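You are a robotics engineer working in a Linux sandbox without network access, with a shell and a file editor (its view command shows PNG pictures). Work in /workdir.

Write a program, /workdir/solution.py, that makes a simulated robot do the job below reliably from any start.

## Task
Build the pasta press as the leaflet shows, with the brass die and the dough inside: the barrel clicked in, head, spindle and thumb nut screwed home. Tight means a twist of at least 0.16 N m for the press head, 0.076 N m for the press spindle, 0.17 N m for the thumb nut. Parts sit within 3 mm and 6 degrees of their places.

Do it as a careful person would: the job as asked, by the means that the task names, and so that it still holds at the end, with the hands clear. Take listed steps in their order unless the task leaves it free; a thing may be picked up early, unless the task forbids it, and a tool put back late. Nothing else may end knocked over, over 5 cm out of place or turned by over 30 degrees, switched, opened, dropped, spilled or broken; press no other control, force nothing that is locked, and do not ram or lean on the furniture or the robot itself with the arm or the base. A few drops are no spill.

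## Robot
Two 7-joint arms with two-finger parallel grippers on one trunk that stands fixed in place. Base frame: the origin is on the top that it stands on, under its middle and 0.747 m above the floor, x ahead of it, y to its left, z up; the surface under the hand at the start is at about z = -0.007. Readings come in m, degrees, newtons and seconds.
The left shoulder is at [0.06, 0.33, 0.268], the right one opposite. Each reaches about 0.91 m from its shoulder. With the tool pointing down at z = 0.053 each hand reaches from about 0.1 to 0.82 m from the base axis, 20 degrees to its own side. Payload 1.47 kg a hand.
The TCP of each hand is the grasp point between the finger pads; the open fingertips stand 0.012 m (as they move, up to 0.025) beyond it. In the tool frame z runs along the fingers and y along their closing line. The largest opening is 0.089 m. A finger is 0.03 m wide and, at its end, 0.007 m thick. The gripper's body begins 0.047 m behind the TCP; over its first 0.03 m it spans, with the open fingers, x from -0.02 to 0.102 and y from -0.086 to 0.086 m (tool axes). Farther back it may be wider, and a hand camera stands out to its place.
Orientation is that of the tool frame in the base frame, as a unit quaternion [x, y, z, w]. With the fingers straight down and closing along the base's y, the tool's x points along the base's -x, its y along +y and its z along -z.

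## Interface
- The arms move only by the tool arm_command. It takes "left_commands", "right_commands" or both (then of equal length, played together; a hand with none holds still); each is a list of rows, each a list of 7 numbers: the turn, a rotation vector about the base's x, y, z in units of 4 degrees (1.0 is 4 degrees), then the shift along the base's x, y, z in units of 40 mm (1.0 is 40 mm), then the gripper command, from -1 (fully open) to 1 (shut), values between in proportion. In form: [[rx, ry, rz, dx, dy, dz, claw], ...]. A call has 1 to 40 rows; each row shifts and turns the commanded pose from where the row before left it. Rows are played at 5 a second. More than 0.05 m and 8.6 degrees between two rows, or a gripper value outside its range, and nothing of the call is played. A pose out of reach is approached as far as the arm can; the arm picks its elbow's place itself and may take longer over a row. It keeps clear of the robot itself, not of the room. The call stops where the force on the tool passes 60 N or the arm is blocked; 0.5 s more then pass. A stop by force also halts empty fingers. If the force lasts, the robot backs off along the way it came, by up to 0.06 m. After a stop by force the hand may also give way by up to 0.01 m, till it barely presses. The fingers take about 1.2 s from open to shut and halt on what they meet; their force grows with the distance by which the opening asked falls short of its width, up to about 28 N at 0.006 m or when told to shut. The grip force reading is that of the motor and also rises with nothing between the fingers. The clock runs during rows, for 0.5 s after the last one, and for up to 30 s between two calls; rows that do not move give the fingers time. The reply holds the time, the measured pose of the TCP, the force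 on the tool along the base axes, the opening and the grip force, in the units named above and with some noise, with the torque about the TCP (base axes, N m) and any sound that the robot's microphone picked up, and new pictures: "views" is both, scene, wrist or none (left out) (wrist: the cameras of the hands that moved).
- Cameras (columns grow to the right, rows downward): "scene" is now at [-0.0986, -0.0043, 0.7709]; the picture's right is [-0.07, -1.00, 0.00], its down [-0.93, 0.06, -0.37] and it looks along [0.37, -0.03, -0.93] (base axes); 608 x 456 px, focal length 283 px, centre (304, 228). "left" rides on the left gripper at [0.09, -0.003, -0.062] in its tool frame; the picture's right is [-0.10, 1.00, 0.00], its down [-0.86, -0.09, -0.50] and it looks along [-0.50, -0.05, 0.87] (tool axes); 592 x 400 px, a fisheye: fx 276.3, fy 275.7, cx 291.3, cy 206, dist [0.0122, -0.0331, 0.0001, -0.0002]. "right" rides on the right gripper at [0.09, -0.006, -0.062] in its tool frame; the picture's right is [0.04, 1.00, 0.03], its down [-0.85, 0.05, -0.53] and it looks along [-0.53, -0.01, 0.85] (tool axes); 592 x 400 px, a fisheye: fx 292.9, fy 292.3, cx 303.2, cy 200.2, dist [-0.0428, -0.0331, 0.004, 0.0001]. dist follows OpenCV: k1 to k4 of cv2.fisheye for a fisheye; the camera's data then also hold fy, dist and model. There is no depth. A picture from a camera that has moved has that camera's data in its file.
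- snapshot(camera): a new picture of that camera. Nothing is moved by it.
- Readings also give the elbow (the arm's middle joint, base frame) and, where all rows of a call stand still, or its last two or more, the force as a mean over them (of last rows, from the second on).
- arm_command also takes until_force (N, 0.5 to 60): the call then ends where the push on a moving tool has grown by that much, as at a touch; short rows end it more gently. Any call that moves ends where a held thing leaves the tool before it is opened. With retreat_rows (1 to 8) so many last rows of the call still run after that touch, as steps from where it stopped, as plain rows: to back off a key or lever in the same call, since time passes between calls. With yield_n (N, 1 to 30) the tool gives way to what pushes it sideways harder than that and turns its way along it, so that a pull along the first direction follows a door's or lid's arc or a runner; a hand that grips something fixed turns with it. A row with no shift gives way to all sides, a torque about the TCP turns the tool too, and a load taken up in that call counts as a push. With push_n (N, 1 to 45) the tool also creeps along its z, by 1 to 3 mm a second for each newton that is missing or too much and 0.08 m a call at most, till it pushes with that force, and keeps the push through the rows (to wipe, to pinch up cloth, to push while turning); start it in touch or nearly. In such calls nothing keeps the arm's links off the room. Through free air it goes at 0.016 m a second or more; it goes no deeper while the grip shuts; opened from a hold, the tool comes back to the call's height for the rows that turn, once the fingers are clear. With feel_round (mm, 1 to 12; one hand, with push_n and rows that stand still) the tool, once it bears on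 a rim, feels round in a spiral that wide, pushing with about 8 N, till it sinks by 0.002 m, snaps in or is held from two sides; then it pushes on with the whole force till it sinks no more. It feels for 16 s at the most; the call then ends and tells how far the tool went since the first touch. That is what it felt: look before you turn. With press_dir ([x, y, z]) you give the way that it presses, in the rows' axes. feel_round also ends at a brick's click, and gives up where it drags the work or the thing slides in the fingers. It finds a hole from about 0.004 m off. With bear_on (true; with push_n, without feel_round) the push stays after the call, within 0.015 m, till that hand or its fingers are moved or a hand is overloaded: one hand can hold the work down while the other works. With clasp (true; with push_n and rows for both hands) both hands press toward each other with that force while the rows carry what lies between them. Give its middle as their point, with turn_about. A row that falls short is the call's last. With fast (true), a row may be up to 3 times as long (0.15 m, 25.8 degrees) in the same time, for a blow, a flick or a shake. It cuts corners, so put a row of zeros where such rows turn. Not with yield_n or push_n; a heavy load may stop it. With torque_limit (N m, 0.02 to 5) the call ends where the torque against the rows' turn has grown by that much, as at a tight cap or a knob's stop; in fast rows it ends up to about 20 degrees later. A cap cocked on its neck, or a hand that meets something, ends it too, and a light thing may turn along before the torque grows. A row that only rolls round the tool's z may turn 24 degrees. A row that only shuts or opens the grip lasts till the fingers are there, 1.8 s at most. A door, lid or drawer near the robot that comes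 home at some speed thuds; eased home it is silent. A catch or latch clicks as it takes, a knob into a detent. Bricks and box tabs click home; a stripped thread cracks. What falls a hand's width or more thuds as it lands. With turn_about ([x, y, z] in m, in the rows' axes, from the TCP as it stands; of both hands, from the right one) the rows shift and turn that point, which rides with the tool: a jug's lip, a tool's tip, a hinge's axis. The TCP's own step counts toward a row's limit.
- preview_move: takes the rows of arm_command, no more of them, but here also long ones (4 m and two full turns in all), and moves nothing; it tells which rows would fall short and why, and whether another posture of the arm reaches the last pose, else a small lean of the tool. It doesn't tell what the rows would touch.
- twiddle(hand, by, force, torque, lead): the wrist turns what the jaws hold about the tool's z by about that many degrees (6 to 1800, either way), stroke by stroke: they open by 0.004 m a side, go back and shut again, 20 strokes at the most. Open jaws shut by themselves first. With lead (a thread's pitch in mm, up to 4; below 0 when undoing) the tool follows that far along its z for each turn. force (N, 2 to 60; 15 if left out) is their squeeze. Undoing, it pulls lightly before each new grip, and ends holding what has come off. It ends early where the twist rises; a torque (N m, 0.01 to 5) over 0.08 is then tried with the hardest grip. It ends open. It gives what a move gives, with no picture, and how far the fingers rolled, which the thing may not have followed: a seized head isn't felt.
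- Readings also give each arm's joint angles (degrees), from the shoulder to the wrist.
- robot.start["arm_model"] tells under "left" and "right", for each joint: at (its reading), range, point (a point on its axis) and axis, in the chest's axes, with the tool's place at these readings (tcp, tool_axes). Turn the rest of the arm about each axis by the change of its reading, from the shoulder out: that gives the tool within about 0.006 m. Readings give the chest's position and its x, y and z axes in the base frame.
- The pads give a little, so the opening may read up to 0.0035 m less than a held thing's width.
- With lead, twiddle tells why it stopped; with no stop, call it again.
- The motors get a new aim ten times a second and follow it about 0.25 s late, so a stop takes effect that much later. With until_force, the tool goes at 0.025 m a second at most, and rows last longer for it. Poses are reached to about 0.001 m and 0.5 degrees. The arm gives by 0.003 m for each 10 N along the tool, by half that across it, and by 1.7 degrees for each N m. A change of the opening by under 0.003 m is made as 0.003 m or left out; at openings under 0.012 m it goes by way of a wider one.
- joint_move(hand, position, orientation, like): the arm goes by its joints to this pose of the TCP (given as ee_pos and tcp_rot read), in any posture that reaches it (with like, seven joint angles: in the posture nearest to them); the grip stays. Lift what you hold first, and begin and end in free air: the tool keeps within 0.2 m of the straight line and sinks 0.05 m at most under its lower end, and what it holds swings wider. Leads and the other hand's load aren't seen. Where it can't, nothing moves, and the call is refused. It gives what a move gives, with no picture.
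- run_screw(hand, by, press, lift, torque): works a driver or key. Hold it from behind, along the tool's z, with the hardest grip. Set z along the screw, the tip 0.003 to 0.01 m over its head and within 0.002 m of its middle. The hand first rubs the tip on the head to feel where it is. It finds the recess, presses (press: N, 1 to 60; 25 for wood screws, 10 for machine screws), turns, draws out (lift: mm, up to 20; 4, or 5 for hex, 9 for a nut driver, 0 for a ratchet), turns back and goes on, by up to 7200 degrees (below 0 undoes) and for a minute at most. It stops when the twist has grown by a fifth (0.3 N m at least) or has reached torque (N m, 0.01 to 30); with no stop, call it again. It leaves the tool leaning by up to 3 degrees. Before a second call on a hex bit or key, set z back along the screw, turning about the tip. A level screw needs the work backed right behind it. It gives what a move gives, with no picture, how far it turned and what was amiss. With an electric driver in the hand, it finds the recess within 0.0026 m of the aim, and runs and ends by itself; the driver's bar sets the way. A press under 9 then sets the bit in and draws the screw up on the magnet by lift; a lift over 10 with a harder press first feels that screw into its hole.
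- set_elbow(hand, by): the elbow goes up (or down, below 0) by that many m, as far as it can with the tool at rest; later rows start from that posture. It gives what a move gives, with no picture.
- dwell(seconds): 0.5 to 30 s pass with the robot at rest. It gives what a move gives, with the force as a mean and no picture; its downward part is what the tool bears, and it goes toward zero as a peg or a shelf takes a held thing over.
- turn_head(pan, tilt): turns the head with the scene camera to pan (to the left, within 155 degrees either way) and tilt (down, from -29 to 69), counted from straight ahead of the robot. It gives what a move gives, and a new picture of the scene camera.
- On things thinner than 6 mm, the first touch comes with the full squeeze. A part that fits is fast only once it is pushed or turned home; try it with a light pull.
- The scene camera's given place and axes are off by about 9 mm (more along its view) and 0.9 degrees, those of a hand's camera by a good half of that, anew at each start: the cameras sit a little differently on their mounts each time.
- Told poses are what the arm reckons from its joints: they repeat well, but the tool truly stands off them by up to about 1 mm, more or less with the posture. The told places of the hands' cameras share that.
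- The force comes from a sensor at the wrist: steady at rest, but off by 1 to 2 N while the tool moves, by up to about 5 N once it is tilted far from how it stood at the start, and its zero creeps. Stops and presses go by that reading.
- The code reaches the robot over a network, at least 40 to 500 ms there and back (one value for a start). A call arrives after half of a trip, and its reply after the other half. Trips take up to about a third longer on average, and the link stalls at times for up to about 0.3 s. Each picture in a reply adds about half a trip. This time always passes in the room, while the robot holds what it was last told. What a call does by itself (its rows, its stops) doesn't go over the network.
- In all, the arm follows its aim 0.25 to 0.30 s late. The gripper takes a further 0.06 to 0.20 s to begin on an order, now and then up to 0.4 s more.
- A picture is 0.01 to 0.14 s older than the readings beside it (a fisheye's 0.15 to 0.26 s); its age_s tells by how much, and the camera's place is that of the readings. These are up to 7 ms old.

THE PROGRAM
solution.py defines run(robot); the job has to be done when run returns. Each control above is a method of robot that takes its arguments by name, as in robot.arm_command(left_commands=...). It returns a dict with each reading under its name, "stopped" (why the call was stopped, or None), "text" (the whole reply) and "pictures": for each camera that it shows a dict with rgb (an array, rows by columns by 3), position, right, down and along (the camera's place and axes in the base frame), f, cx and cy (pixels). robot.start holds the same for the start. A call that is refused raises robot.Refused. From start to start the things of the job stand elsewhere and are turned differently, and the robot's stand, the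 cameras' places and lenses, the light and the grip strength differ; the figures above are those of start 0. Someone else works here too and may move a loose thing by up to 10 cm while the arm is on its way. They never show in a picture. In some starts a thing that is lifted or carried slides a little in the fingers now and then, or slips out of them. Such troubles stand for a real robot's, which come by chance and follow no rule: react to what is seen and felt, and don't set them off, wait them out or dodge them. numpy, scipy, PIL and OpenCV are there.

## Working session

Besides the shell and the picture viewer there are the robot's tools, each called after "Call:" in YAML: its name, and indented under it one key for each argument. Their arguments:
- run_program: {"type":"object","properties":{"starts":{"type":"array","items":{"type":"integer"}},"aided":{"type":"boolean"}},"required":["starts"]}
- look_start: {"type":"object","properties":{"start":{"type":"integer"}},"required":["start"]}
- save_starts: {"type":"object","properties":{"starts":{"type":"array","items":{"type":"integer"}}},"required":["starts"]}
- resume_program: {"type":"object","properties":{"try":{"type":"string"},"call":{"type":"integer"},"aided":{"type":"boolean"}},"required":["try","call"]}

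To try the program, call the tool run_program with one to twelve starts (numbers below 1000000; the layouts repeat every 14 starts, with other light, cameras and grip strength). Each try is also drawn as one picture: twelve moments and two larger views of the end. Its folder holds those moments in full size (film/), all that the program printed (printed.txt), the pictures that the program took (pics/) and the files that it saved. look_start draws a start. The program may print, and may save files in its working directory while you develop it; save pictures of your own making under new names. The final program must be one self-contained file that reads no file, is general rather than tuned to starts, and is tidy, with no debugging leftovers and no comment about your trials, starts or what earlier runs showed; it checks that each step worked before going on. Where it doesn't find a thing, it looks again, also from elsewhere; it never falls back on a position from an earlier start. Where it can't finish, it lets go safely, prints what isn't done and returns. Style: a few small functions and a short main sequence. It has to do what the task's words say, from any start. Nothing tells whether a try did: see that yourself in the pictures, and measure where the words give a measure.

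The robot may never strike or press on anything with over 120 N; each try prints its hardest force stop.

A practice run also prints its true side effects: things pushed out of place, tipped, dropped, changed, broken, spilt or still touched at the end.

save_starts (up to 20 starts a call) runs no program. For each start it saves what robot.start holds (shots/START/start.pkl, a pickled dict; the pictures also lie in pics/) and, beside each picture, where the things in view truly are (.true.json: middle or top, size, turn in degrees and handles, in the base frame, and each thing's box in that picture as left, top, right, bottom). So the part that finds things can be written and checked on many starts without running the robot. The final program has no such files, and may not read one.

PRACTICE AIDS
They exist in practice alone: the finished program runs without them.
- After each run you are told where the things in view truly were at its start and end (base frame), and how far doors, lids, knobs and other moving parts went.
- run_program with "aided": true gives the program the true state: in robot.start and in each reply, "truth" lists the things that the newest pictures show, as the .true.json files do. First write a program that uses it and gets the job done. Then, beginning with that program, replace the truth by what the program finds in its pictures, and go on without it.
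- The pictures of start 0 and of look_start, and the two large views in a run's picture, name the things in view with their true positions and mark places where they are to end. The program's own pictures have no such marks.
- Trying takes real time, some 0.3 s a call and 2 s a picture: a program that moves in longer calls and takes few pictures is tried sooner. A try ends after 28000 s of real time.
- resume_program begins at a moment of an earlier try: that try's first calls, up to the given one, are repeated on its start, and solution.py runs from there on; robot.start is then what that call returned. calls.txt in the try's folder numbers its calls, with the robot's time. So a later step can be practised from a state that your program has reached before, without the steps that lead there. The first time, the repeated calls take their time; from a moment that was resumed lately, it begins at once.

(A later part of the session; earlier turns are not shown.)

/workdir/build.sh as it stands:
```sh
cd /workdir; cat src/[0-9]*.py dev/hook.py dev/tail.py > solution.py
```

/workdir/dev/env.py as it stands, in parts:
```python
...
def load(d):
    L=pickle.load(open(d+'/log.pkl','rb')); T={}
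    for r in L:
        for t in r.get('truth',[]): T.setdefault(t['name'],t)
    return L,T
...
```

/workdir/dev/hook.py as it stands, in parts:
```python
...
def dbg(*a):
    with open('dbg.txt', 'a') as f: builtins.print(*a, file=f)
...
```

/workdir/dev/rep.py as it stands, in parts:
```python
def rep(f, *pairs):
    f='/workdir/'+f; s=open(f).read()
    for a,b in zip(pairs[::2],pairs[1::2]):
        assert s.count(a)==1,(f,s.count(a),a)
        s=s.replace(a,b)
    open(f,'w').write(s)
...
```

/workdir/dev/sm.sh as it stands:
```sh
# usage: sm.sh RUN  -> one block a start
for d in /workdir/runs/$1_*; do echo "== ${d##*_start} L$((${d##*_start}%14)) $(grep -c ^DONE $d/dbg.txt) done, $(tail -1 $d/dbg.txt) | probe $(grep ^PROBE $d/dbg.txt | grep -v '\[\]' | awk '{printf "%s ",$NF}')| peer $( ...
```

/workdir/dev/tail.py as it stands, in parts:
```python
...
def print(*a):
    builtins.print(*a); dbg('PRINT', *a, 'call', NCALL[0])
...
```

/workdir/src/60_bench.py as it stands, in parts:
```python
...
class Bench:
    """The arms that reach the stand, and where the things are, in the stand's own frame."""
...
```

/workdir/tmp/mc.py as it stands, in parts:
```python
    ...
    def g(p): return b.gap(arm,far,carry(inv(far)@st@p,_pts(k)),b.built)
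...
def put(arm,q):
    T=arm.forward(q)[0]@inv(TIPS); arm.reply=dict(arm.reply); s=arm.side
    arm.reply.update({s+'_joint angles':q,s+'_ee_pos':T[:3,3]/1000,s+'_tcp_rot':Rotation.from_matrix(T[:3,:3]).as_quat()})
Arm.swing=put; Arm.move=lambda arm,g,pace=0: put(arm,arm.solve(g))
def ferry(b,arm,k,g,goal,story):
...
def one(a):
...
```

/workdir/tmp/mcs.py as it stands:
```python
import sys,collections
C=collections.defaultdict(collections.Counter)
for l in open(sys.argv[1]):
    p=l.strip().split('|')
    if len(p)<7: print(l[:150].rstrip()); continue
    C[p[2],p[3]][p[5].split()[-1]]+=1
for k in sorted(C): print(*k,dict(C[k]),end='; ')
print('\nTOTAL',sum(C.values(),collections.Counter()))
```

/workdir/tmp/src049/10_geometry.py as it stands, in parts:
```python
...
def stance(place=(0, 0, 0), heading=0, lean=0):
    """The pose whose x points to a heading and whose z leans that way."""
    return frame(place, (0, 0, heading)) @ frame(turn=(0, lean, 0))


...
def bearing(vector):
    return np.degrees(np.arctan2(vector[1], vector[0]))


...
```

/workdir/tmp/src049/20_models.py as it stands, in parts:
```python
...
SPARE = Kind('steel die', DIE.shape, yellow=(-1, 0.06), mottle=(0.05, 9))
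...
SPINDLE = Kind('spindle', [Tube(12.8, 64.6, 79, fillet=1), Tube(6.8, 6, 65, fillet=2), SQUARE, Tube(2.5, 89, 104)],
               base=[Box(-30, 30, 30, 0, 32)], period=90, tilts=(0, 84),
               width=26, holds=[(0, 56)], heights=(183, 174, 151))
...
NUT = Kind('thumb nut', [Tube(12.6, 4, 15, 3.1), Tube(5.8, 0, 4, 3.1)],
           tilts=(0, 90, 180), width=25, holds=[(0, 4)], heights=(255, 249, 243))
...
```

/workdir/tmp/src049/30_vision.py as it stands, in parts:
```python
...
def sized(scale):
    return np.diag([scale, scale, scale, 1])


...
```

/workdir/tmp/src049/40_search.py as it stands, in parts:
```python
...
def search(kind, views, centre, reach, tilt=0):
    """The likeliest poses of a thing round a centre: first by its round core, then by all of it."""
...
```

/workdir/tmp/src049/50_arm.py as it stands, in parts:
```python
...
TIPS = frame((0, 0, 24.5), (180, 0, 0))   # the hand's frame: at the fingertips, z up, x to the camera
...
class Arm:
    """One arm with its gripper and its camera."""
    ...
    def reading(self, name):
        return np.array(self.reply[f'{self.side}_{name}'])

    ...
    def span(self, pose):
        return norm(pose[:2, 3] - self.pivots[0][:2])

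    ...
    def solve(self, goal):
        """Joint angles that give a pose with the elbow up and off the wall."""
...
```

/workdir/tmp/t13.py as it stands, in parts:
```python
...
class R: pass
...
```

```bash
cd /workdir && grep -n "def berths" -A 18 src/60_bench.py | head -24; grep -E "^(CAL|SPOT|DONE)" runs/049_start4007/dbg.txt | cut -c1-260
cat > tmp/t4007.py <<'E'
exec(open('/workdir/tmp/mc.py').read().split("if __name__")[0])
import re
d='/workdir/runs/049_start4007'
A=pickle.load(open(d+'/log.pkl','rb')); cal={}
for r in A:
    if 'mount' in r: cal[list(r['pictures'])[0]]=r['stand']
def setup(*a):
    r=R(); r.start=A[0]; b=Bench.__new__(Bench); b.arms=[Arm(r,h,cal[h]) for h in cal]; b.arm=b.arms[0]; st=b.arm.stand; S=sized(b.arm.scale)
    txt=open(d+'/dbg.txt').read(); l=re.search('SPOT (.*)',txt)[1]
    b.places={KIND[m[1].strip()]:inv(st)@stance((float(m[2]),float(m[3]),st[2,3]))@S for m in re.finditer(r'([a-z ]+) (-?\d+) (-?\d+) ',l)}
    b.bases={SPINDLE:b.places[SPINDLE]}; b.barred=[]
    b.clearings=[(a + c) / 2 for a, c in combinations(b.places.values(), 2)] + [*b.places.values()]
    b.built={KIND[m[1]]:inv(st)@stance(tuple(map(float,m.groups()[1:4])),float(m[5]),float(m[6]))@S for m in re.finditer(r'DONE (.*) \((\S+) (\S+) (\S+) h(\S+) t(\S+)\)',txt)}
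    b.places={SPARE:b.places[SPARE]}
    return b,NUT,180,inv(st)@stance((286.4,-222.7,14.7),176.7,180)@S
one((0,7,0))
E
OMP_NUM_THREADS=1 python3 tmp/t4007.py
```

```text
313:    def berths(self, arm, kind):
314-        """The poses of the hand that set a held part down where it can be taken better: near and upright if it can."""
315-        load, options, here = points_of(kind.shape, arm.held), [], level(arm.pose, arm.stand[2, 3])
316-        spots = [here, *(arm.stand @ clearing for clearing in self.clearings)]
317-        for spot, heading, tilt, short in product(spots, range(0, 360, 45), (0, 90, -90, 180), (0, 9)):
318-            goal = stance(heading=heading, lean=tilt - short - lean_of(arm.held))   # it rights itself by a little
319-            points = carry(goal, load)
320-            goal[:3, 3] = spot[:3, 3] - (*points[:, :2].mean(0), points[:, 2].min())
321-            if goal[2, 2] > 0.5:
322-                options.append((abs(tilt) + 4 * short + norm((goal - here)[:2, 3]) / 10, arm, goal))
323-        skin = np.vstack([hand_points(arm.width + PLAY), load])
324-        for far, spare in product((False, True), range(max(regrips(kind, arm.held), 1))):
325-            some = [option for option in options if (norm((option[2] - here)[:2, 3]) > 160) == far]
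326-            for _, goal in self.easiest(some, skin, self.built):
327-                if any(self.grasps(kind, inv(arm.stand) @ goal @ arm.held, spare)):
328-                    yield arm, goal
329-
330-    def ways_out(self, kind, place):
331-        """The shifts that slide a part past the other things to where it can be taken, the roomiest first."""
CAL right (186.2 -20.3 -1.2 h-3.3 t0.0) S 1.005
CAL left (186.5 -19.7 -0.6 h-3.3 t0.0) S 1.003
SPOT piston 187 217 0.79; thumb nut 223 -271 0.70; brass die 112 220 0.69; head 142 -172 0.66; dough 346 176 0.61; barrel 211 87 0.59; spindle 251 -141 0.58; crank 56 -239 0.55; steel die 84 116 0.75;
DONE barrel (186.5 -19.7 81.6 h86.7 t0.0) TRUE 187 -19 z82..167 yaw -93 tilt 0
DONE brass die (186.5 -19.7 85.6 h86.7 t0.0) TRUE 186 -19 z86..102 yaw -118 tilt 0
DONE dough (186.5 -19.7 101.7 h86.7 t0.0) TRUE 188 -19 z102..136 yaw -156 tilt 0
SPOT steel die 84 116 1.00; piston 101 176 0.87; thumb nut 223 -271 0.76; head 142 -172 0.67; spindle 251 -141 0.56; crank 56 -239 0.55;
SPOT steel die 84 116 1.00; piston 100 171 0.86; thumb nut 223 -271 0.76; head 142 -172 0.68; crank 56 -239 0.56; spindle 251 -141 0.55;
DONE piston (186.5 -19.7 137.8 h86.7 t0.0) TRUE 187 -19 z137..157 yaw -76 tilt 0
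DONE head (186.2 -20.3 152.6 h86.7 t0.0) TRUE 186 -21 z186..215 yaw -52 tilt 0
DONE spindle (186.7 -19.6 151.6 h9.5 t0.0) TRUE 187 -19 z157..255 yaw -171 tilt 0
DONE crank (198.7 -93.6 223.6 h-79.6 t6.0) TRUE 193 -59 z221..280 yaw -81 tilt 8
SPOT steel die 84 116 1.00; thumb nut 286 -223 0.62;
SPOT steel die 84 116 1.00;
SPOT steel die 84 116 1.00;
SPOT steel die 84 116 1.00;
SPOT steel die 84 116 1.00;
SPOT steel die 84 116 1.00;
SPOT steel die 84 116 1.00;
(0, 7, 0)|6|thumb nut|180|[111, -195]|g-48 HIGH [d105 z36] b99 g-32 HIGH [d327 z248] b90 g-48 [d133 z292] ok|21
```

```bash
cd /workdir && cat > tmp/t4007b.py <<'E'
exec(open('/workdir/tmp/t4007.py').read().replace("one((0,7,0))",""))
def fmt(p):
    z = p[:3, 2] / norm(p[:3, 2])
    return '(%.0f %.0f %.0f h%.0f t%.0f)' % (*p[:3, 3], bearing(p[:, 0]), np.degrees(np.arccos(np.clip(z[2], -1, 1))) * (1 if p[2, 0] <= 0 else -1))
_hop=Bench.hop
def hop(b,stop):
    print('  hop',fmt(b.arm.pose),b.arm.reading('joint angles').round(),'->',fmt(stop))
    try: _hop(b,stop)
    except Trouble as e: print('   FAIL',e); raise
Bench.hop=hop
_cv=Bench.convey
def cv(b,g): print('convey',fmt(b.arm.pose),fmt(g),b.arm.solve(g).round()); _cv(b,g)
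Bench.convey=cv
one((0,7,0))
print(setup()[0].arms[0].model['range'])
E
OMP_NUM_THREADS=1 python3 tmp/t4007b.py
```

```text
convey (283 -238 37 h77 t-48) (180 -219 7 h135 t33) [ 55. -20.  28. 178. -26.  43. -33.]
  hop (283 -238 37 h77 t-48) [  32.  -28.  -58.  178.   47.   35. -141.] -> (205 -201 15 h96 t-28)
   FAIL it is out of reach
convey (197 -236 39 h135 t-32) (215 91 8 h-135 t-23) [  67.   30.   -1.  109.   10.   63. -165.]
  hop (197 -236 39 h135 t-32) [  19.  -25.  -20.  173.   19.   54. -146.] -> (232 -225 48 h147 t-29)
  hop (232 -225 39 h147 t-29) [  22.  -15.  -13.  164.   20.   54. -151.] -> (236 -196 53 h159 t-26)
  hop (236 -196 54 h159 t-26) [  30.  -14.   -9.  160.   17.   57. -150.] -> (239 -151 54 h172 t-25)
  hop (239 -151 69 h172 t-25) [  39.  -11.   -7.  153.   15.   59. -150.] -> (242 -95 50 h-175 t-24)
  hop (242 -95 189 h-175 t-24) [  46.  -15.   -4.  134.   11.   81. -147.] -> (245 -33 41 h-162 t-23)
  hop (245 -33 189 h-162 t-23) [  54.   -4.   -3.  123.   10.   82. -151.] -> (249 30 26 h-148 t-23)
  hop (249 30 189 h-148 t-23) [  59.    8.   -3.  109.    9.   85. -157.] -> (215 91 8 h-135 t-23)
convey (230 107 37 h-135 t-48) (187 -20 260 h-23 t42) [ 60.  10.  -7.  99.  22. 107.  30.]
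  hop (230 107 37 h-135 t-48) [  46.    4.  -26.  154.   52.   62. -157.] -> (235 54 91 h-98 t-49)
  hop (235 54 127 h-98 t-49) [  47.   -0.  -20.  139.   41.   77. -106.] -> (224 16 146 h-81 t-48)
  hop (224 16 187 h-81 t-48) [ 49.   3. -13. 124.  35.  89. -60.] -> (206 -8 202 h-64 t46)
  hop (206 -8 277 h-64 t46) [ 53.   5.  -9. 105.  29. 106. -12.] -> (187 -20 260 h-23 t42)
(0, 7, 0)|6|thumb nut|180|[111, -195]|g-48 HIGH [d105 z36] b99 g-32 HIGH [d327 z248] b90 g-48 [d133 z292] ok|21
[[-175.0, 175.0], [-116.0, 118.0], [-175.0, 175.0], [-3.0, 181.0], [-175.0, 175.0], [-95.0, 178.0], [-175.0, 175.0]]
```

```bash
cd /workdir && ls runs/049_start4007/film runs/049_start4007/pics | head -30
```

```text
runs/049_start4007/film:
00_0s.png
01_46s.png
02_116s.png
03_190s.png
04_266s.png
05_420s.png
06_651s.png
07_894s.png
08_1127s.png
09_1363s.png
10_1711s.png
11_1984s.png

runs/049_start4007/pics:
000_left.json
000_left.png
000_right.json
000_right.png
000_scene.json
000_scene.png
013_right.json
013_right.png
018_right.json
018_right.png
023_right.json
023_right.png
028_right.json
028_right.png
033_right.json
```

```bash
cd /workdir && python3 - <<'E'
exec(open('dev/rep.py').read())
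rep('tmp/mc.py',"Arm.move=lambda arm,g,pace=0: put(arm,arm.solve(g))","""
def _mv(arm,g,pace=0):
    try: put(arm,arm.solve(g))
    except Trouble:
        T=g@inv(TIPS); arm.reply=dict(arm.reply); arm.reply[arm.side+'_ee_pos']=T[:3,3]/1000
Arm.move=_mv""")
E
sed -i 's/^Arm.swing=put; $/Arm.swing=put/' tmp/mc.py
echo BEFORE; OMP_NUM_THREADS=1 python3 tmp/t4007b.py | cut -c1-150 | grep -v "^\[\["
python3 - <<'E'
exec(open('/workdir/dev/rep.py').read())
rep('src/60_bench.py',"""            if goal[2, 2] > 0.5:
                options.append((abs(tilt) + 4 * short + norm((goal - here)[:2, 3]) / 10, arm, goal))
""","""            cramp = max(0, 280 - arm.span(goal))
            if goal[2, 2] > 0.5:
                options.append((abs(tilt) + 4 * short + cramp / 2 + norm((goal - here)[:2, 3]) / 10, arm, goal))
""",'''"""The poses of the hand that set a held part down where it can be taken better: near and upright if it can."""''','''"""The poses of the hand that set a held part down where it can be taken better, near ones first."""''')
E
echo AFTER; OMP_NUM_THREADS=1 python3 tmp/t4007b.py | cut -c1-150 | grep -v "^\[\["
```

```text
BEFORE
convey (283 -238 37 h77 t-48) (180 -219 7 h135 t33) [ 55. -20.  28. 178. -26.  43. -33.]
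  hop (283 -238 37 h77 t-48) [  32.  -28.  -58.  178.   47.   35. -141.] -> (205 -201 15 h96 t-28)
  hop (205 -201 52 h96 t-28) [ 29. -36. -20. 177.  19.  50. -99.] -> (166 -222 -1 h118 t15)
  hop (166 -222 52 h118 t15) [ 46. -39.   1. 175.  -0.  59. -70.] -> (180 -219 7 h135 t33)
convey (197 -236 39 h135 t-32) (215 91 8 h-135 t-23) [  67.   30.   -1.  109.   10.   63. -165.]
  hop (197 -236 39 h135 t-32) [  19.  -25.  -20.  173.   19.   54. -146.] -> (232 -225 48 h147 t-29)
  hop (232 -225 39 h147 t-29) [  22.  -15.  -13.  164.   20.   54. -151.] -> (236 -196 53 h159 t-26)
  hop (236 -196 54 h159 t-26) [  30.  -14.   -9.  160.   17.   57. -150.] -> (239 -151 54 h172 t-25)
  hop (239 -151 69 h172 t-25) [  39.  -11.   -7.  153.   15.   59. -150.] -> (242 -95 50 h-175 t-24)
  hop (242 -95 189 h-175 t-24) [  46.  -15.   -4.  134.   11.   81. -147.] -> (245 -33 41 h-162 t-23)
  hop (245 -33 189 h-162 t-23) [  54.   -4.   -3.  123.   10.   82. -151.] -> (249 30 26 h-148 t-23)
  hop (249 30 189 h-148 t-23) [  59.    8.   -3.  109.    9.   85. -157.] -> (215 91 8 h-135 t-23)
convey (230 107 37 h-135 t-48) (187 -20 260 h-23 t42) [ 60.  10.  -7.  99.  22. 107.  30.]
  hop (230 107 37 h-135 t-48) [  46.    4.  -26.  154.   52.   62. -157.] -> (235 54 91 h-98 t-49)
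  hop (235 54 127 h-98 t-49) [  47.   -0.  -20.  139.   41.   77. -106.] -> (224 16 146 h-81 t-48)
  hop (224 16 187 h-81 t-48) [ 49.   3. -13. 124.  35.  89. -60.] -> (206 -8 202 h-64 t46)
  hop (206 -8 277 h-64 t46) [ 53.   5.  -9. 105.  29. 106. -12.] -> (187 -20 260 h-23 t42)
(0, 7, 0)|6|thumb nut|180|[111, -195]|g-48 [d105 z96] b99 g-32 HIGH [d327 z248] b90 g-48 [d133 z292] ok|20
AFTER
convey (283 -238 37 h77 t-48) (288 -220 7 h-90 t33) [ 42. -14. -40. 172.  57.  29.  40.]
  hop (283 -238 37 h77 t-48) [  32.  -28.  -58.  178.   47.   35. -141.] -> (284 -238 29 h26 t-44)
  hop (284 -238 37 h26 t-44) [ 31. -28. -52. 178.  43.  33. -90.] -> (286 -235 21 h-7 t-40)
  hop (286 -235 82 h-7 t-40) [ 13. -39. -30. 177.  31.  45. -28.] -> (287 -229 14 h-42 t36)
  hop (287 -229 82 h-42 t36) [ 15. -37. -25. 176.  31.  45.  19.] -> (288 -220 7 h-90 t33)
convey (288 -207 36 h90 t-0) (268 132 1 h180 t-9) [  63.   28.   -0.  115.   12.   42. -127.]
  hop (288 -207 36 h90 t-0) [ 28. -22.   0. 171.   0.  31. -62.] -> (250 -168 43 h101 t-1)
  hop (250 -168 51 h101 t-1) [ 40. -28.  -1. 171.   1.  37. -62.] -> (253 -128 47 h112 t-2)
  hop (253 -128 201 h112 t-2) [ 46. -38.  -1. 150.   2.  69. -68.] -> (255 -86 47 h123 t-3)
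  hop (255 -86 261 h123 t-3) [ 50. -32.  -1. 136.   2.  77. -75.] -> (258 -42 45 h135 t-4)
  hop (258 -42 261 h135 t-4) [ 54. -24.  -1. 130.   4.  75. -83.] -> (260 3 38 h146 t-5)
  hop (260 3 261 h146 t-5) [ 57. -15.  -1. 123.   5.  75. -91.] -> (263 48 29 h157 t-7)
  hop (263 48 261 h157 t-7) [  60.   -7.   -1.  115.    6.   75. -101.] -> (265 91 17 h169 t-8)
  hop (265 91 261 h169 t-8) [  62.    1.   -2.  106.    7.   77. -110.] -> (268 132 1 h-180 t-9)
convey (251 132 37 h-0 t-48) (186 -20 260 h37 t42) [ 61.   8.  -5. 102.  14. 110.  19.]
  hop (251 132 37 h-0 t-48) [ 78.  25.   9. 124. -70.  56. 141.] -> (251 64 90 h8 t-47)
  hop (251 64 262 h8 t-47) [ 76.   6.  12. 109. -41.  92.  99.] -> (247 -1 132 h8 t-41)
  hop (247 -1 262 h8 t-41) [ 71.   7.   8. 103. -25. 103.  77.] -> (246 -30 182 h10 t37)
  hop (246 -30 262 h10 t37) [ 62.   9.   2.  98.  -8. 109.  49.] -> (186 -20 260 h37 t42)
(0, 7, 0)|6|thumb nut|180|[111, -195]|g-48 [d18 z81] b99 g0 [d339 z261] b90 g-48 [d164 z291] ok|19
```

```bash
cd /workdir && awk 'length>118{print FILENAME": "FNR}' src/*.py; sh build.sh && python3 -c "import ast;ast.parse(open('solution.py').read())" && ls -la solution.py; ls -t tmp/*.txt | head; rm -rf tmp/src050; cp -r src tmp/src050
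(OMP_NUM_THREADS=1 nohup nice -n 19 python3 tmp/mc.py "[(l,k,s) for s in range(2) for l in range(14) for k in range(8)]" > tmp/mc50.txt 2>&1 &) ; echo started
```

```text
-rw-r--r-- 1 agent agent 65805 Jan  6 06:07 solution.py
tmp/nut_b.txt
tmp/nut_a.txt
tmp/mc_out.txt
tmp/mcn_out.txt
tmp/mc3.txt
tmp/mcn1.txt
tmp/mcl1.txt
tmp/t41.txt
tmp/mc2.txt
tmp/mc1.txt
started
```

Call:
run_program:
  starts: [5004,5011,5018,5025,5005,5008,5001,5010]
  aided: true

```text
start 5004: the program ran to its end; ended at 1758 s after 646 calls; force stops 0; side effects: none; picture: runs/051_start5004/film.png
truly, at the start (base frame, m): brass die middle [0.037, -0.125, -0.001], turned -64.0 degrees; pasta dough middle [0.227, -0.145, 0.008], turned -83.0 degrees; press piston middle [0.124, -0.107, 0.001], turned -115.0 degrees; press crank middle [0.105, -0.57, 0.014], turned -64.0 degrees; press barrel middle [0.169, -0.229, 0.035], turned -57.0 degrees; press head middle [0.164, -0.456, 0.005], turned -107.0 degrees; press spindle middle [0.258, -0.459, 0.048], turned -103.0 degrees; thumb nut middle [0.283, -0.559, -0.002], turned -79.0 degrees; sieve disk middle [0.178, -0.81, 0.002], turned -84.0 degrees; pasta press leaflet middle [0.466, -0.331, 0.12], turned -94.0 degrees; dowel middle [0.222, 0.095, 0.013], turned 6.0 degrees; mill paddle middle [0.316, -0.78, 0.037], turned -54.0 degrees; cross bar middle [0.082, -0.982, 0.0], turned 6.0 degrees; dowel middle [0.174, 0.09, 0.013], turned 6.0 degrees; dowel rest middle [0.152, 0.087, 0.001], turned -84.0 degrees; dowel middle [0.127, 0.085, 0.013], turned 6.0 degrees
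truly, at the end (base frame, m): pasta dough middle [0.196, -0.357, 0.114], turned -139.0 degrees; press piston middle [0.196, -0.355, 0.142], turned 169.0 degrees; press crank middle [0.218, -0.388, 0.255], turned -57.0 degrees; press barrel middle [0.196, -0.355, 0.12], turned -84.0 degrees; press head middle [0.196, -0.355, 0.164], turned -99.0 degrees; press spindle middle [0.196, -0.355, 0.205], turned 125.0 degrees; thumb nut middle [0.196, -0.355, 0.251], turned -128.0 degrees; drying rack leaflet middle [0.4, 0.413, 0.12], turned -84.0 degrees; dowel middle [0.222, 0.095, 0.013], turned 6.0 degrees; spindle block middle [0.258, -0.459, 0.007], turned -103.0 degrees; rack knob middle [0.07, 0.234, 0.01], turned -84.0 degrees; dowel middle [0.174, 0.09, 0.013], turned 6.0 degrees; pasta press leaflet middle [0.466, -0.331, 0.12], turned -94.0 degrees; steel die middle [0.073, -0.239, -0.001], turned -64.0 degrees
crank: it is not where it was
The pasta press is built.

start 5011: the program ran to its end; ended at 1819 s after 647 calls; force stops 0; side effects: none; picture: runs/051_start5011/film.png
truly, at the start (base frame, m): brass die middle [0.177, -0.073, -0.001], turned -77.0 degrees; pasta dough middle [0.258, -0.152, 0.008], turned -80.0 degrees; press piston middle [0.091, -0.159, 0.001], turned -66.0 degrees; press crank middle [0.054, -0.484, 0.014], turned -89.0 degrees; press barrel middle [0.227, -0.243, 0.034], turned -55.0 degrees; press head middle [0.187, -0.507, 0.005], turned -62.0 degrees; press spindle middle [0.285, -0.456, 0.047], turned -107.0 degrees; thumb nut middle [0.156, -0.607, -0.001], turned -75.0 degrees; dowel middle [0.225, 0.094, 0.012], turned 6.0 degrees; sieve disk middle [0.182, -0.81, 0.002], turned -84.0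 degrees; dowel middle [0.182, 0.09, 0.012], turned 6.0 degrees; dowel rest middle [0.162, 0.088, 0.001], turned -84.0 degrees; dowel middle [0.14, 0.085, 0.012], turned 6.0 degrees; mill paddle middle [0.319, -0.781, 0.04], turned -54.0 degrees; cross bar middle [0.084, -0.981, 0.0], turned 6.0 degrees; pasta press leaflet middle [0.485, -0.391, 0.135], turned -73.0 degrees
truly, at the end (base frame, m): brass die middle [0.203, -0.355, 0.087], turned 166.0 degrees; pasta dough middle [0.204, -0.354, 0.112], turned 134.0 degrees; press piston middle [0.204, -0.355, 0.139], turned -104.0 degrees; press crank middle [0.239, -0.342, 0.249], turned 20.0 degrees; press barrel middle [0.204, -0.355, 0.118], turned -83.0 degrees; press head middle [0.204, -0.355, 0.161], turned -105.0 degrees; press spindle middle [0.204, -0.355, 0.2], turned -67.0 degrees; thumb nut middle [0.204, -0.355, 0.246], turned -38.0 degrees; drying rack leaflet middle [0.413, 0.411, 0.135], turned -84.0 degrees; dowel middle [0.225, 0.094, 0.012], turned 6.0 degrees; spindle block middle [0.285, -0.456, 0.007], turned -107.0 degrees; rack knob middle [0.081, 0.235, 0.008], turned -84.0 degrees; pasta press leaflet middle [0.485, -0.391, 0.135], turned -73.0 degrees; dowel middle [0.182, 0.09, 0.012], turned 6.0 degrees; steel die middle [0.081, -0.238, -0.001], turned -64.0 degrees
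piston: it is not where it was
The pasta press is built.

start 5018: the program ran to its end; ended at 1741 s after 581 calls; force stops 0; side effects: none; picture: runs/051_start5018/film.png
truly, at the start (base frame, m): brass die middle [0.037, -0.125, -0.001], turned -64.0 degrees; pasta dough middle [0.227, -0.145, 0.008], turned -83.0 degrees; press piston middle [0.124, -0.107, 0.001], turned -115.0 degrees; press crank middle [0.105, -0.57, 0.014], turned -64.0 degrees; press barrel middle [0.169, -0.229, 0.035], turned -57.0 degrees; press head middle [0.164, -0.456, 0.005], turned -107.0 degrees; press spindle middle [0.258, -0.459, 0.048], turned -103.0 degrees; thumb nut middle [0.283, -0.559, -0.002], turned -79.0 degrees; sieve disk middle [0.178, -0.81, 0.002], turned -84.0 degrees; dowel middle [0.222, 0.095, 0.013], turned 6.0 degrees; dowel middle [0.174, 0.09, 0.013], turned 6.0 degrees; mill paddle middle [0.316, -0.78, 0.037], turned -54.0 degrees; pasta press leaflet middle [0.466, -0.331, 0.12], turned -94.0 degrees; cross bar middle [0.082, -0.982, 0.0], turned 6.0 degrees; dowel rest middle [0.152, 0.087, 0.001], turned -84.0 degrees; dowel middle [0.127, 0.085, 0.013], turned 6.0 degrees
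truly, at the end (base frame, m): brass die middle [0.197, -0.355, 0.088], turned 148.0 degrees; pasta dough middle [0.195, -0.356, 0.114], turned -130.0 degrees; press piston middle [0.196, -0.355, 0.143], turned 165.0 degrees; press crank middle [0.234, -0.345, 0.254], turned 15.0 degrees; press barrel middle [0.196, -0.355, 0.12], turned -83.0 degrees; press head middle [0.196, -0.355, 0.164], turned -100.0 degrees; press spindle middle [0.196, -0.355, 0.205], turned 107.0 degrees; thumb nut middle [0.196, -0.355, 0.251], turned -125.0 degrees; drying rack leaflet middle [0.4, 0.413, 0.12], turned -84.0 degrees; dowel middle [0.222, 0.095, 0.013], turned 6.0 degrees; spindle block middle [0.258, -0.459, 0.007], turned -103.0 degrees; pasta press leaflet middle [0.466, -0.331, 0.12], turned -94.0 degrees; rack knob middle [0.07, 0.234, 0.01], turned -84.0 degrees; dowel middle [0.174, 0.09, 0.013], turned 6.0 degrees; steel die middle [0.073, -0.239, -0.001], turned -64.0 degrees
The pasta press is built.

start 5025: the program ran to its end; ended at 1596 s after 654 calls; force stops 0; side effects: none; picture: runs/051_start5025/film.png
truly, at the start (base frame, m): brass die middle [0.177, -0.073, -0.001], turned -77.0 degrees; pasta dough middle [0.258, -0.152, 0.008], turned -80.0 degrees; press piston middle [0.091, -0.159, 0.001], turned -66.0 degrees; press crank middle [0.054, -0.484, 0.014], turned -89.0 degrees; press barrel middle [0.227, -0.243, 0.034], turned -55.0 degrees; press head middle [0.187, -0.507, 0.005], turned -62.0 degrees; press spindle middle [0.285, -0.456, 0.047], turned -107.0 degrees; thumb nut middle [0.156, -0.607, -0.001], turned -75.0 degrees; sieve disk middle [0.182, -0.81, 0.002], turned -84.0 degrees; mill paddle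 middle [0.319, -0.781, 0.04], turned -54.0 degrees; cross bar middle [0.084, -0.981, 0.0], turned 6.0 degrees; dowel middle [0.225, 0.094, 0.012], turned 6.0 degrees; dowel middle [0.182, 0.09, 0.012], turned 6.0 degrees; blue crock middle [0.281, -0.991, 0.037], turned -84.0 degrees; dowel middle [0.14, 0.085, 0.012], turned 6.0 degrees; dowel rest middle [0.162, 0.088, 0.001], turned -84.0 degrees
truly, at the end (base frame, m): brass die middle [0.204, -0.355, 0.087], turned 169.0 degrees; pasta dough middle [0.203, -0.357, 0.112], turned 130.0 degrees; press piston middle [0.204, -0.356, 0.14], turned -156.0 degrees; press crank middle [0.239, -0.342, 0.249], turned 20.0 degrees; press barrel middle [0.204, -0.355, 0.118], turned -84.0 degrees; press head middle [0.204, -0.355, 0.161], turned -105.0 degrees; press spindle middle [0.204, -0.355, 0.2], turned -68.0 degrees; thumb nut middle [0.204, -0.355, 0.246], turned -48.0 degrees; drying rack leaflet middle [0.413, 0.411, 0.135], turned -84.0 degrees; dowel middle [0.225, 0.094, 0.012], turned 6.0 degrees; spindle block middle [0.285, -0.456, 0.007], turned -107.0 degrees; rack knob middle [0.081, 0.235, 0.008], turned -84.0 degrees; pasta press leaflet middle [0.485, -0.391, 0.135], turned -73.0 degrees; dowel middle [0.182, 0.09, 0.012], turned 6.0 degrees; steel die middle [0.081, -0.238, -0.001], turned -64.0 degrees
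thumb nut: it is not where it was
The pasta press is built.

start 5005: the program ran to its end; ended at 2579 s after 1044 calls; force stops 0; side effects: none; picture: runs/051_start5005/film.png
truly, at the start (base frame, m): brass die middle [0.064, 0.191, 0.006], turned -107.0 degrees; pasta dough middle [0.304, 0.184, 0.015], turned -104.0 degrees; press piston middle [0.182, 0.203, 0.008], turned -74.0 degrees; press crank middle [0.012, -0.116, 0.021], turned -76.0 degrees; press barrel middle [0.224, 0.068, 0.042], turned -79.0 degrees; press head middle [0.152, -0.168, 0.012], turned -85.0 degrees; press spindle middle [0.291, -0.196, 0.055], turned -84.0 degrees; thumb nut middle [0.212, -0.234, 0.005], turned -94.0 degrees; pasta press leaflet middle [0.481, 0.017, 0.126], turned -92.0 degrees; spindle block middle [0.291, -0.196, 0.014], turned -84.0 degrees; dowel middle [0.274, 0.423, 0.019], turned -179.0 degrees; dowel middle [0.23, 0.422, 0.019], turned -179.0 degrees; dowel middle [0.183, 0.421, 0.019], turned 1.0 degrees; dowel rest middle [0.206, 0.422, 0.008], turned -89.0 degrees; dowel middle [0.14, 0.421, 0.019], turned -179.0 degrees
truly, at the end (base frame, m): press crank middle [0.236, 0.002, 0.263], turned 39.0 degrees; press barrel middle [0.206, -0.023, 0.128], turned 90.0 degrees; press head middle [0.206, -0.023, 0.173], turned -29.0 degrees; press spindle middle [0.206, -0.023, 0.213], turned 42.0 degrees; thumb nut middle [0.206, -0.023, 0.26], turned 120.0 degrees; dowel middle [0.274, 0.423, 0.019], turned -179.0 degrees; dowel middle [0.23, 0.422, 0.019], turned -179.0 degrees; dowel middle [0.183, 0.421, 0.019], turned 1.0 degrees; dowel rest middle [0.206, 0.422, 0.008], turned -89.0 degrees; dowel middle [0.14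, 0.421, 0.019], turned -179.0 degrees; pasta press leaflet middle [0.481, 0.017, 0.126], turned -92.0 degrees; steel die middle [0.095, 0.105, 0.006], turned -69.0 degrees; spindle block middle [0.291, -0.196, 0.014], turned -84.0 degrees
crank: it has to be set down and taken anew
crank: the hand met something on its way down
crank: it has to be set down and taken anew
crank: it has to be set down and taken anew
crank: it has to be set down and taken anew
The pasta press is built.

start 5008: the program ran to its end; ended at 0 s after 0 calls; force stops 0; side effects: none; picture: runs/051_start5008/film.png
truly, at the start (base frame, m): brass die middle [0.494, 0.088, 0.001], turned 40.0 degrees; pasta dough middle [0.348, 0.266, 0.011], turned 32.0 degrees; press piston middle [0.427, 0.154, 0.003], turned 15.0 degrees; press crank middle [0.757, 0.372, 0.017], turned 44.0 degrees; press barrel middle [0.425, 0.308, 0.038], turned 55.0 degrees; press head middle [0.626, 0.29, 0.007], turned 6.0 degrees; press spindle middle [0.629, 0.437, 0.052], turned 73.0 degrees; thumb nut middle [0.666, 0.517, 0.0], turned 14.0 degrees; pasta press leaflet middle [0.394, 0.597, 0.12], turned 62.0 degrees; spindle block middle [0.629, 0.437, 0.01], turned 73.0 degrees
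truly, at the end (base frame, m): brass die middle [0.494, 0.088, 0.001], turned 40.0 degrees; pasta dough middle [0.348, 0.266, 0.011], turned 32.0 degrees; press piston middle [0.427, 0.154, 0.003], turned 15.0 degrees; press crank middle [0.757, 0.372, 0.017], turned 44.0 degrees; press barrel middle [0.425, 0.308, 0.038], turned 55.0 degrees; press head middle [0.626, 0.29, 0.007], turned 6.0 degrees; press spindle middle [0.629, 0.437, 0.052], turned 73.0 degrees; thumb nut middle [0.666, 0.517, 0.0], turned 14.0 degrees; pasta press leaflet middle [0.394, 0.597, 0.12], turned 62.0 degrees; spindle block middle [0.629, 0.437, 0.01], turned 73.0 degrees

start 5001: the program ran to its end; ended at 917 s after 445 calls; force stops 0; side effects: none; picture: runs/051_start5001/film.png
truly, at the start (base frame, m): brass die middle [0.112, 0.221, 0.008], turned -66.0 degrees; pasta dough middle [0.348, 0.178, 0.017], turned -124.0 degrees; press piston middle [0.188, 0.217, 0.01], turned -115.0 degrees; press crank middle [0.049, -0.202, 0.022], turned -73.0 degrees; press barrel middle [0.213, 0.089, 0.042], turned -38.0 degrees; press head middle [0.144, -0.17, 0.014], turned -82.0 degrees; press spindle middle [0.253, -0.141, 0.055], turned -105.0 degrees; thumb nut middle [0.225, -0.271, 0.007], turned -66.0 degrees; pasta press leaflet middle [0.431, -0.152, 0.125], turned -88.0 degrees; dowel middle [0.29, 0.421, 0.023], turned 177.0 degrees; dowel middle [0.242, 0.424, 0.023], turned 177.0 degrees; dowel middle [0.193, 0.426, 0.023], turned 177.0 degrees; dowel rest middle [0.216, 0.425, 0.011], turned -93.0 degrees; mill paddle middle [0.233, -0.457, 0.045], turned -63.0 degrees; dowel middle [0.141, 0.429, 0.023], turned -3.0 degrees; spindle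 block middle [0.253, -0.141, 0.016], turned -105.0 degrees
truly, at the end (base frame, m): brass die middle [0.186, -0.019, 0.094], turned -119.0 degrees; pasta dough middle [0.189, 0.018, 0.029], turned -17.0 degrees; press piston middle [0.188, 0.217, 0.01], turned -115.0 degrees; press crank middle [0.049, -0.202, 0.022], turned -73.0 degrees; press barrel middle [0.187, -0.019, 0.124], turned -93.0 degrees; press head middle [0.144, -0.17, 0.014], turned -82.0 degrees; press spindle middle [0.253, -0.141, 0.055], turned -105.0 degrees; thumb nut middle [0.225, -0.271, 0.007], turned -66.0 degrees; pasta press leaflet middle [0.431, -0.152, 0.125], turned -88.0 degrees; mill paddle middle [0.233, -0.457, 0.045], turned -63.0 degrees; spindle block middle [0.253, -0.141, 0.016], turned -105.0 degrees; steel die middle [0.084, 0.117, 0.008], turned -73.0 degrees; sieve disk middle [0.092, -0.465, 0.012], turned -93.0 degrees
dough: it slipped out of the fingers
dough: it is not seen in the barrel
dough: it is not seen in the barrel
Stopped, as the dough could not be fitted. Not fitted: dough, piston, head, spindle, crank, thumb nut

start 5010: the program ran to its end; ended at 1765 s after 606 calls; force stops 0; side effects: none; picture: runs/051_start5010/film.png
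truly, at the start (base frame, m): brass die middle [0.397, 0.121, 0.0], turned 34.0 degrees; pasta dough middle [0.317, 0.375, 0.009], turned 63.0 degrees; press piston middle [0.348, 0.309, 0.002], turned 27.0 degrees; press crank middle [0.636, 0.44, 0.015], turned 22.0 degrees; press barrel middle [0.51, 0.279, 0.036], turned 68.0 degrees; press head middle [0.554, 0.487, 0.006], turned 30.0 degrees; press spindle middle [0.515, 0.562, 0.048], turned 48.0 degrees; thumb nut middle [0.467, 0.52, -0.001], turned 53.0 degrees; pasta press leaflet middle [0.344, 0.629, 0.128], turned 41.0 degrees; steel die middle [0.438, 0.218, 0.0], turned 67.0 degrees; spindle block middle [0.515, 0.562, 0.008], turned 48.0 degrees; rack head middle [0.208, -0.129, 0.003], turned 137.0 degrees
truly, at the end (base frame, m): press crank middle [0.483, 0.372, 0.253], turned -24.0 degrees; press barrel middle [0.447, 0.387, 0.12], turned 47.0 degrees; press head middle [0.447, 0.387, 0.164], turned -167.0 degrees; press spindle middle [0.447, 0.387, 0.204], turned 68.0 degrees; thumb nut middle [0.448, 0.387, 0.25], turned -122.0 degrees; rack head middle [0.208, -0.129, 0.003], turned 137.0 degrees; pasta press leaflet middle [0.344, 0.629, 0.128], turned 41.0 degrees; steel die middle [0.438, 0.218, 0.0], turned 67.0 degrees; spindle block middle [0.515, 0.562, 0.008], turned 48.0 degrees
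The pasta press is built.
```

```bash
cd /workdir && cat runs/051_start5008/dbg.txt; sh dev/sm.sh 051 | cut -c1-200; python3 tmp/mcs.py tmp/mc50.txt; pgrep -f mc.py | wc -l
```

```text
CRASH ValueError('need at least one array to concatenate') run:1320 run:1273 __init__:724 calibrate:876 adjust:868 fit:339
real 32 cpu 12
== 5001 L3 2 done, real 1355 cpu 449 | probe -0.3 0.9 -0.5 | peer -0.03 0.40 0.40 0.41 | | rubs 0
260 convey/hop/move l t482 (249.4 31.0 199.4 h-73.6 t-0.1) F -0.02 0.12 0.1 w30.0 0.2 heard: thud stopped in row 6 (left hand): the held thing left the tool; the commande
PRINT dough: it slipped out of the fingers call 260
PRINT dough: it is not seen in the barrel call 350
PRINT dough: it is not seen in the barrel call 442
PRINT Stopped, as the dough could not be fitted. Not fitted: dough, piston, head, spindle, crank, thumb nut call 444
== 5004 L6 8 done, real 2632 cpu 597 | probe 0.1 -0.0 20.5 1.0 2.1 2.0 | peer 0.02 0.41 0.21 0.07 | 0.39 0.54 | rubs 3
PRINT crank: it is not where it was call 448
PRINT The pasta press is built. call 645
== 5005 L7 8 done, real 4378 cpu 1897 | probe 0.0 0.3 24.5 0.1 0.1 0.2 | peer -0.02 0.46 0.21 0.05 | 0.46 0.53 | rubs 1
PRINT crank: it has to be set down and taken anew call 546
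PRINT crank: the hand met something on its way down call 653
PRINT crank: it has to be set down and taken anew call 726
PRINT crank: it has to be set down and taken anew call 805
PRINT crank: it has to be set down and taken anew call 859
PRINT The pasta press is built. call 1043
== 5008 L10 0 done, real 32 cpu 12 | probe | peer | | rubs 0
CRASH ValueError('need at least one array to concatenate') run:1320 run:1273 __init__:724 calibrate:876 adjust:868 fit:339
== 5010 L12 8 done, real 1963 cpu 137 | probe 0.0 -0.7 22.9 -0.2 -0.4 -0.4 | peer 0.09 0.40 0.21 0.03 | 0.51 0.64 | rubs 0
   held head (445.8 387.9 177.4 h167.1 t-0.6) TRUE 446 388 z177..206 yaw 57 tilt 0 SLID [-1.2 -0.3 -6.6] [-0.2  0.5  0. ] call 288
PRINT The pasta press is built. call 605
== 5011 L13 8 done, real 2074 cpu 181 | probe 0.2 -0.1 25.9 0.6 0.9 0.7 | peer -0.03 0.34 0.13 -0.02 | 0.54 0.61 | rubs 2
PRINT piston: it is not where it was call 218
PRINT The pasta press is built. call 645
== 5018 L6 8 done, real 1932 cpu 120 | probe 0.5 0.7 21.4 -0.2 -0.2 -0.0 | peer 0.01 0.38 0.17 0.02 | 0.39 0.60 | rubs 4
PRINT The pasta press is built. call 580
== 5025 L13 8 done, real 1896 cpu 182 | probe -0.5 0.4 0.2 0.6 0.7 0.8 | peer -0.02 0.32 0.16 0.01 | 0.51 0.64 | rubs 3
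PRINT thumb nut: it is not where it was call 503
PRINT The pasta press is built. call 653
barrel 0 {'ok': 7}; barrel 90 {'ok': 19, 'NOWAY': 1, 'NOPERCH': 1}; brass die 0 {'ok': 21}; brass die 90 {'NOPERCH': 2, 'ok': 5}; crank 0 {'ok': 10}; crank 90 {'ok': 18}; dough 0 {'ok': 11}; dough 90 {'ok': 17}; head 0 {'ok': 11}; head 180 {'ok': 7}; head 90 {'ok': 10}; piston 0 {'ok': 18}; piston 90 {'ok': 10}; spindle 84 {'ok': 25, 'NOWAY': 3}; thumb nut 0 {'ok': 20}; thumb nut 180 {'ok': 4, 'NOBERTH': 1}; thumb nut 90 {'ok': 2, 'NOPERCH': 1}; 
TOTAL Counter({'ok': 215, 'NOPERCH': 4, 'NOWAY': 4, 'NOBERTH': 1})
0
```

```bash
cd /workdir && cat src/30_vision.py src/40_search.py
```

```text
# ---------------------------------------------------------------- seeing

HERE = np.zeros((1, 3))   # no shift


class View:
    """A picture, its lens, and the edges in it."""

    def __init__(self, picture, mount=np.eye(4)):
        self.lens = picture
        told = np.eye(4)
        told[:3, :3] = np.transpose([picture[axis] for axis in ('right', 'down', 'along')])
        self.pose = frame(1000 * np.array(picture['position']), turn_of(told)) @ mount
        self.rgb = cv2.GaussianBlur(np.float32(picture['rgb']), None, 0.9)
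        dy, dx = np.gradient(self.rgb, axis=(0, 1))
        energy = (dx * dx + dy * dy).sum(2)
        self.grain = np.sqrt(np.percentile(energy[self.rgb.max(2) > 25], 40)) + 0.3
        doubled = np.dstack([(dx * dx - dy * dy).sum(2), 2 * (dx * dy).sum(2)])
        self.grains = doubled / np.float32(energy + (2.5 * self.grain) ** 2)[..., None]

    def project(self, points):
        """Pixels (column + row * 1j) of points in the camera's own frame."""
        lens, side = self.lens, points[..., 0] + 1j * points[..., 1]
        angle = np.arctan2(abs(side), points[..., 2]).clip(0, 1.4)
        if 'dist' in lens:
            radius = angle * np.polyval([*lens['dist'][::-1], 1], angle ** 2)
        else:
            radius = np.tan(angle)
        side = side * radius / (abs(side) + 1e-9)
        return (lens['f'] * side.real + lens['cx'] - 0.5
                + 1j * (lens.get('fy', lens['f']) * side.imag + lens['cy'] - 0.5))

    def trace(self, local, shape, cover=()):
        """Visible edge points of a shape at a pose in the camera's frame, their pixels and normals."""
        points, along = outline(shape, inv(local)[:3, 3], cover)
        pixels = self.project(carry(local, points))
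        normals = 1j * (self.project(carry(local, points + along)) - pixels)
        return points, pixels, normals / (abs(normals) + 1e-9)


def sample(image, pixels):
    pixels = np.atleast_2d(pixels)
    return cv2.remap(image, np.float32(pixels.real), np.float32(pixels.imag), cv2.INTER_LINEAR)


def sized(scale):
    return np.diag([scale, scale, scale, 1])


def agreement(view, pixels, normals):
    """For each row of pixels: how well the picture's edges there lie across the normals."""
    grains = sample(view.grains, pixels).view(np.complex64)[..., 0]
    return (grains @ normals ** -2).real / len(normals)


def nearest_edges(view, pixels, normals, reach):
    """Where the picture has an edge near each pixel of an outline, and how far to trust it."""
    if reach > 4:
        shifts = lattice(reach, 1.5) @ (1, 1j, 0)
        pixels = pixels + shifts[agreement(view, pixels + shifts[:, None], normals).argmax()]
        reach = 3 + reach // 5
    steps = np.arange(-reach - 1, reach + 1.1, 0.5)
    colours = sample(view.rgb, pixels[:, None] + normals[:, None] * steps)
    slope = norm(colours[:, 2:] - colours[:, :-2], axis=2)
    before, here, after, steps = slope[:, :-2], slope[:, 1:-1], slope[:, 2:], steps[2:-2]
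    merit = ((here >= before) & (here > after)) * here ** 2 / (here ** 2 + (5 * view.grain) ** 2)
    best = np.arange(len(pixels)), (merit * np.exp(-(steps / reach) ** 2)).argmax(1)
    bend = np.minimum(before[best] - 2 * here[best] + after[best], -1e-6)
    offset = steps[best[1]] + (0.25 * (before[best] - after[best]) / bend).clip(-0.5, 0.5)
    return pixels + normals * offset, merit[best]


def fit(shape, pose, views, slack, reach=4, cover=()):
    """Draws a shape's outline onto the edges in the views.

    slack tells how far each number may change: the shape's shift and its turn about its origin,
    then perhaps its size and the shift and the turn of the camera on its mount.
    Gives the pose, the camera's correction and the share of the outline that lies on edges.
    """
    slack = np.r_[slack, np.zeros(13 - len(slack))]
    free = np.flatnonzero(slack)

    def unpack(numbers):
        x = np.zeros(13)
        x[free] = numbers * slack[free]
        moved = frame(pose[:3, 3] + x[:3], x[3:6]) @ frame(-pose[:3, 3]) @ pose
        return moved @ sized(1 + x[6]), frame(x[7:10], x[10:])

    def misses(numbers):
        placed, mount = unpack(numbers)
        return np.concatenate([
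            ((view.project(carry(inv(view.pose @ mount) @ placed, points)) - found) / normals).real
            for view, points, normals, found, _ in matches])

    numbers = np.zeros(len(free))
    for span in np.geomspace(reach, 1, 8):
        placed, mount = unpack(numbers)
        matches = []
        for view in views:
            local = inv(view.pose @ mount) @ placed
            points, pixels, normals = view.trace(local, shape, cover)
            width = max(2, round(span * view.lens['f'] / norm(local[:3, 3])))
            matches.append((view, points, normals, *nearest_edges(view, pixels, normals, width)))
        trust = np.concatenate([match[-1] for match in matches])
        miss, slopes = misses(numbers), slopes_of(misses, numbers)
        step = 0 * numbers
        for _ in range(5):
            weights = trust / (1 + (4 * (miss + slopes @ step) / width) ** 2)
            step = -np.linalg.solve(slopes.T * weights @ slopes + np.eye(len(free)),
                                    slopes.T @ (weights * miss) + numbers)
        numbers = numbers + step
    return *unpack(numbers), np.mean(np.sqrt(trust) / (1 + (2 * misses(numbers) / width) ** 4))


def outside(value, limits):
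    return abs(value - value.clip(*limits))


def contour(shape, pose, shifts, view):
    """How well a view shows the outline of a shape at each shift from the pose."""
    local = inv(view.pose) @ pose
    points, _, normals = view.trace(local, shape)
    moves = (shifts @ view.pose[:3, :3])[:, None]
    return agreement(view, view.project(np.float32(carry(local, points) + moves)), normals)


def likeness(kind, shape, pose, shifts, views):
    """How well the views show this shape, in the kind's colour, at each shift from the pose."""
    face = shape[0]
    spiral = np.exp(2.4j * np.arange(24)) * np.linspace(face.bore, face.radius, 40)[8:32]
    spots = np.c_[spiral.real, spiral.imag, np.full(24, face.top)]
    total, weight = np.zeros(len(shifts)), 1000 ** -2
    for view in views:
        local = inv(view.pose) @ pose
        moves = (shifts @ view.pose[:3, :3])[:, None]
        r, g, b = sample(view.rgb, view.project(carry(local, spots) + moves)).T + 10
        near = (r + g + b > 70).mean(0) / norm(local[:3, 3]) ** 2
        if near.any():
            off = (outside((r - g) / (r + g), kind.red) + outside((g - b) / (g + b), kind.yellow)
                   + 3 * abs(pose[2, 2]) * outside(g.std(0) / g.mean(0), kind.mottle))
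            total += near * contour(shape, pose, shifts, view) * np.exp(-(off / 0.1) ** 2).mean(0)
            weight += near
    return total / weight


def ranked(kind, shape, poses, shifts, views):
    """Each pose at its best shift, with its score; the best come first."""
    scores = [likeness(kind, shape, pose, shifts, views) for pose in poses]
    return best_first((score.max(), frame(shifts[score.argmax()]) @ pose) for score, pose in zip(scores, poses))


def best_first(entries):
    return sorted(entries, key=lambda entry: -entry[0])


def rests(kind, tilt):
    """The poses of a part that lies at a tilt, with its middle over the origin."""
    middle = top_of(kind) / 2
    pose = stance(lean=tilt) @ frame((0, 0, -middle))
    if tilt % 180:
        height = -points_of(kind.shape, pose @ stance(heading=90))[:, 2].min()
        return [stance((0, 0, height), heading) @ pose for heading in range(0, 360, 10)]
    return [raised(pose, middle)]


def search(kind, views, centre, reach, tilt=0):
    """The likeliest poses of a thing round a centre: first by its round core, then by all of it."""
    core = [solid for solid in kind.shape if isinstance(solid, Tube) and not solid.x]
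    tiles = [frame(shift) @ centre @ rest for shift, rest in product(lattice(reach, 60), rests(kind, tilt))]
    found = []
    for _, pose in ranked(kind, core, tiles, lattice(30, 3), views)[:4]:
        turns = [pose @ stance(heading=turn) for turn in range(0, kind.period or 1, 6)]
        found += ranked(kind, kind.shape if tilt else [*kind.shape, *kind.base], turns, lattice(7, 2), views)[:1]
    return best_first(found)


def identify(kind, views, centre):
    """How a part stands or lies near a centre, on the bench or on the stand's plate, and how well that fits."""
    found = []
    for tilt in kind.tilts:
        lying = bool(tilt % 180)
        levels = (0, -6) if kind.base and not tilt else (0, 10)
        turns = range(0, kind.period or 1, 18 if lying else 6)
        poses = [frame(shift + (0, 0, level)) @ centre @ rest @ stance(heading=turn)
                 for shift, level, rest, turn in product(lattice(16, 16), levels, rests(kind, tilt), turns)]
        for _, pose in ranked(kind, kind.shape, poses, lattice(8, 2), views)[:8]:
            pose, _, quality = fit(kind.shape, pose, views, (3, 3, 0.1, 5 * lying, 5 * lying, 5), 3)
            found.append(((2 * quality + likeness(kind, kind.shape, pose, HERE, views)[0]) / 3, pose))
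    return best_first(found)[0]


def changes(views, former, stand):
    """The places on the bench where the views differ most from those that were taken from there before."""
    grid, plane, change = lattice(450, 5), raised(stand, 12), np.zeros((180, 180))
    for pair in product(views, former):
        if alike(pair[0].pose, pair[1].pose, 10, 5):
            now, then = (sample(view.rgb, view.project(carry(inv(view.pose) @ plane, grid))) for view in pair)
            change = np.maximum(change, norm(np.log((now + 30) / (then + 30)), axis=2).reshape(change.shape))
    change = cv2.GaussianBlur(change.clip(0.15, 0.5), None, 2.5).ravel()
    for _ in range(80):
        place = grid[change.argmax()]
        change[norm(grid - place, axis=1) < 45] = 0
        yield stand @ frame(place)
```

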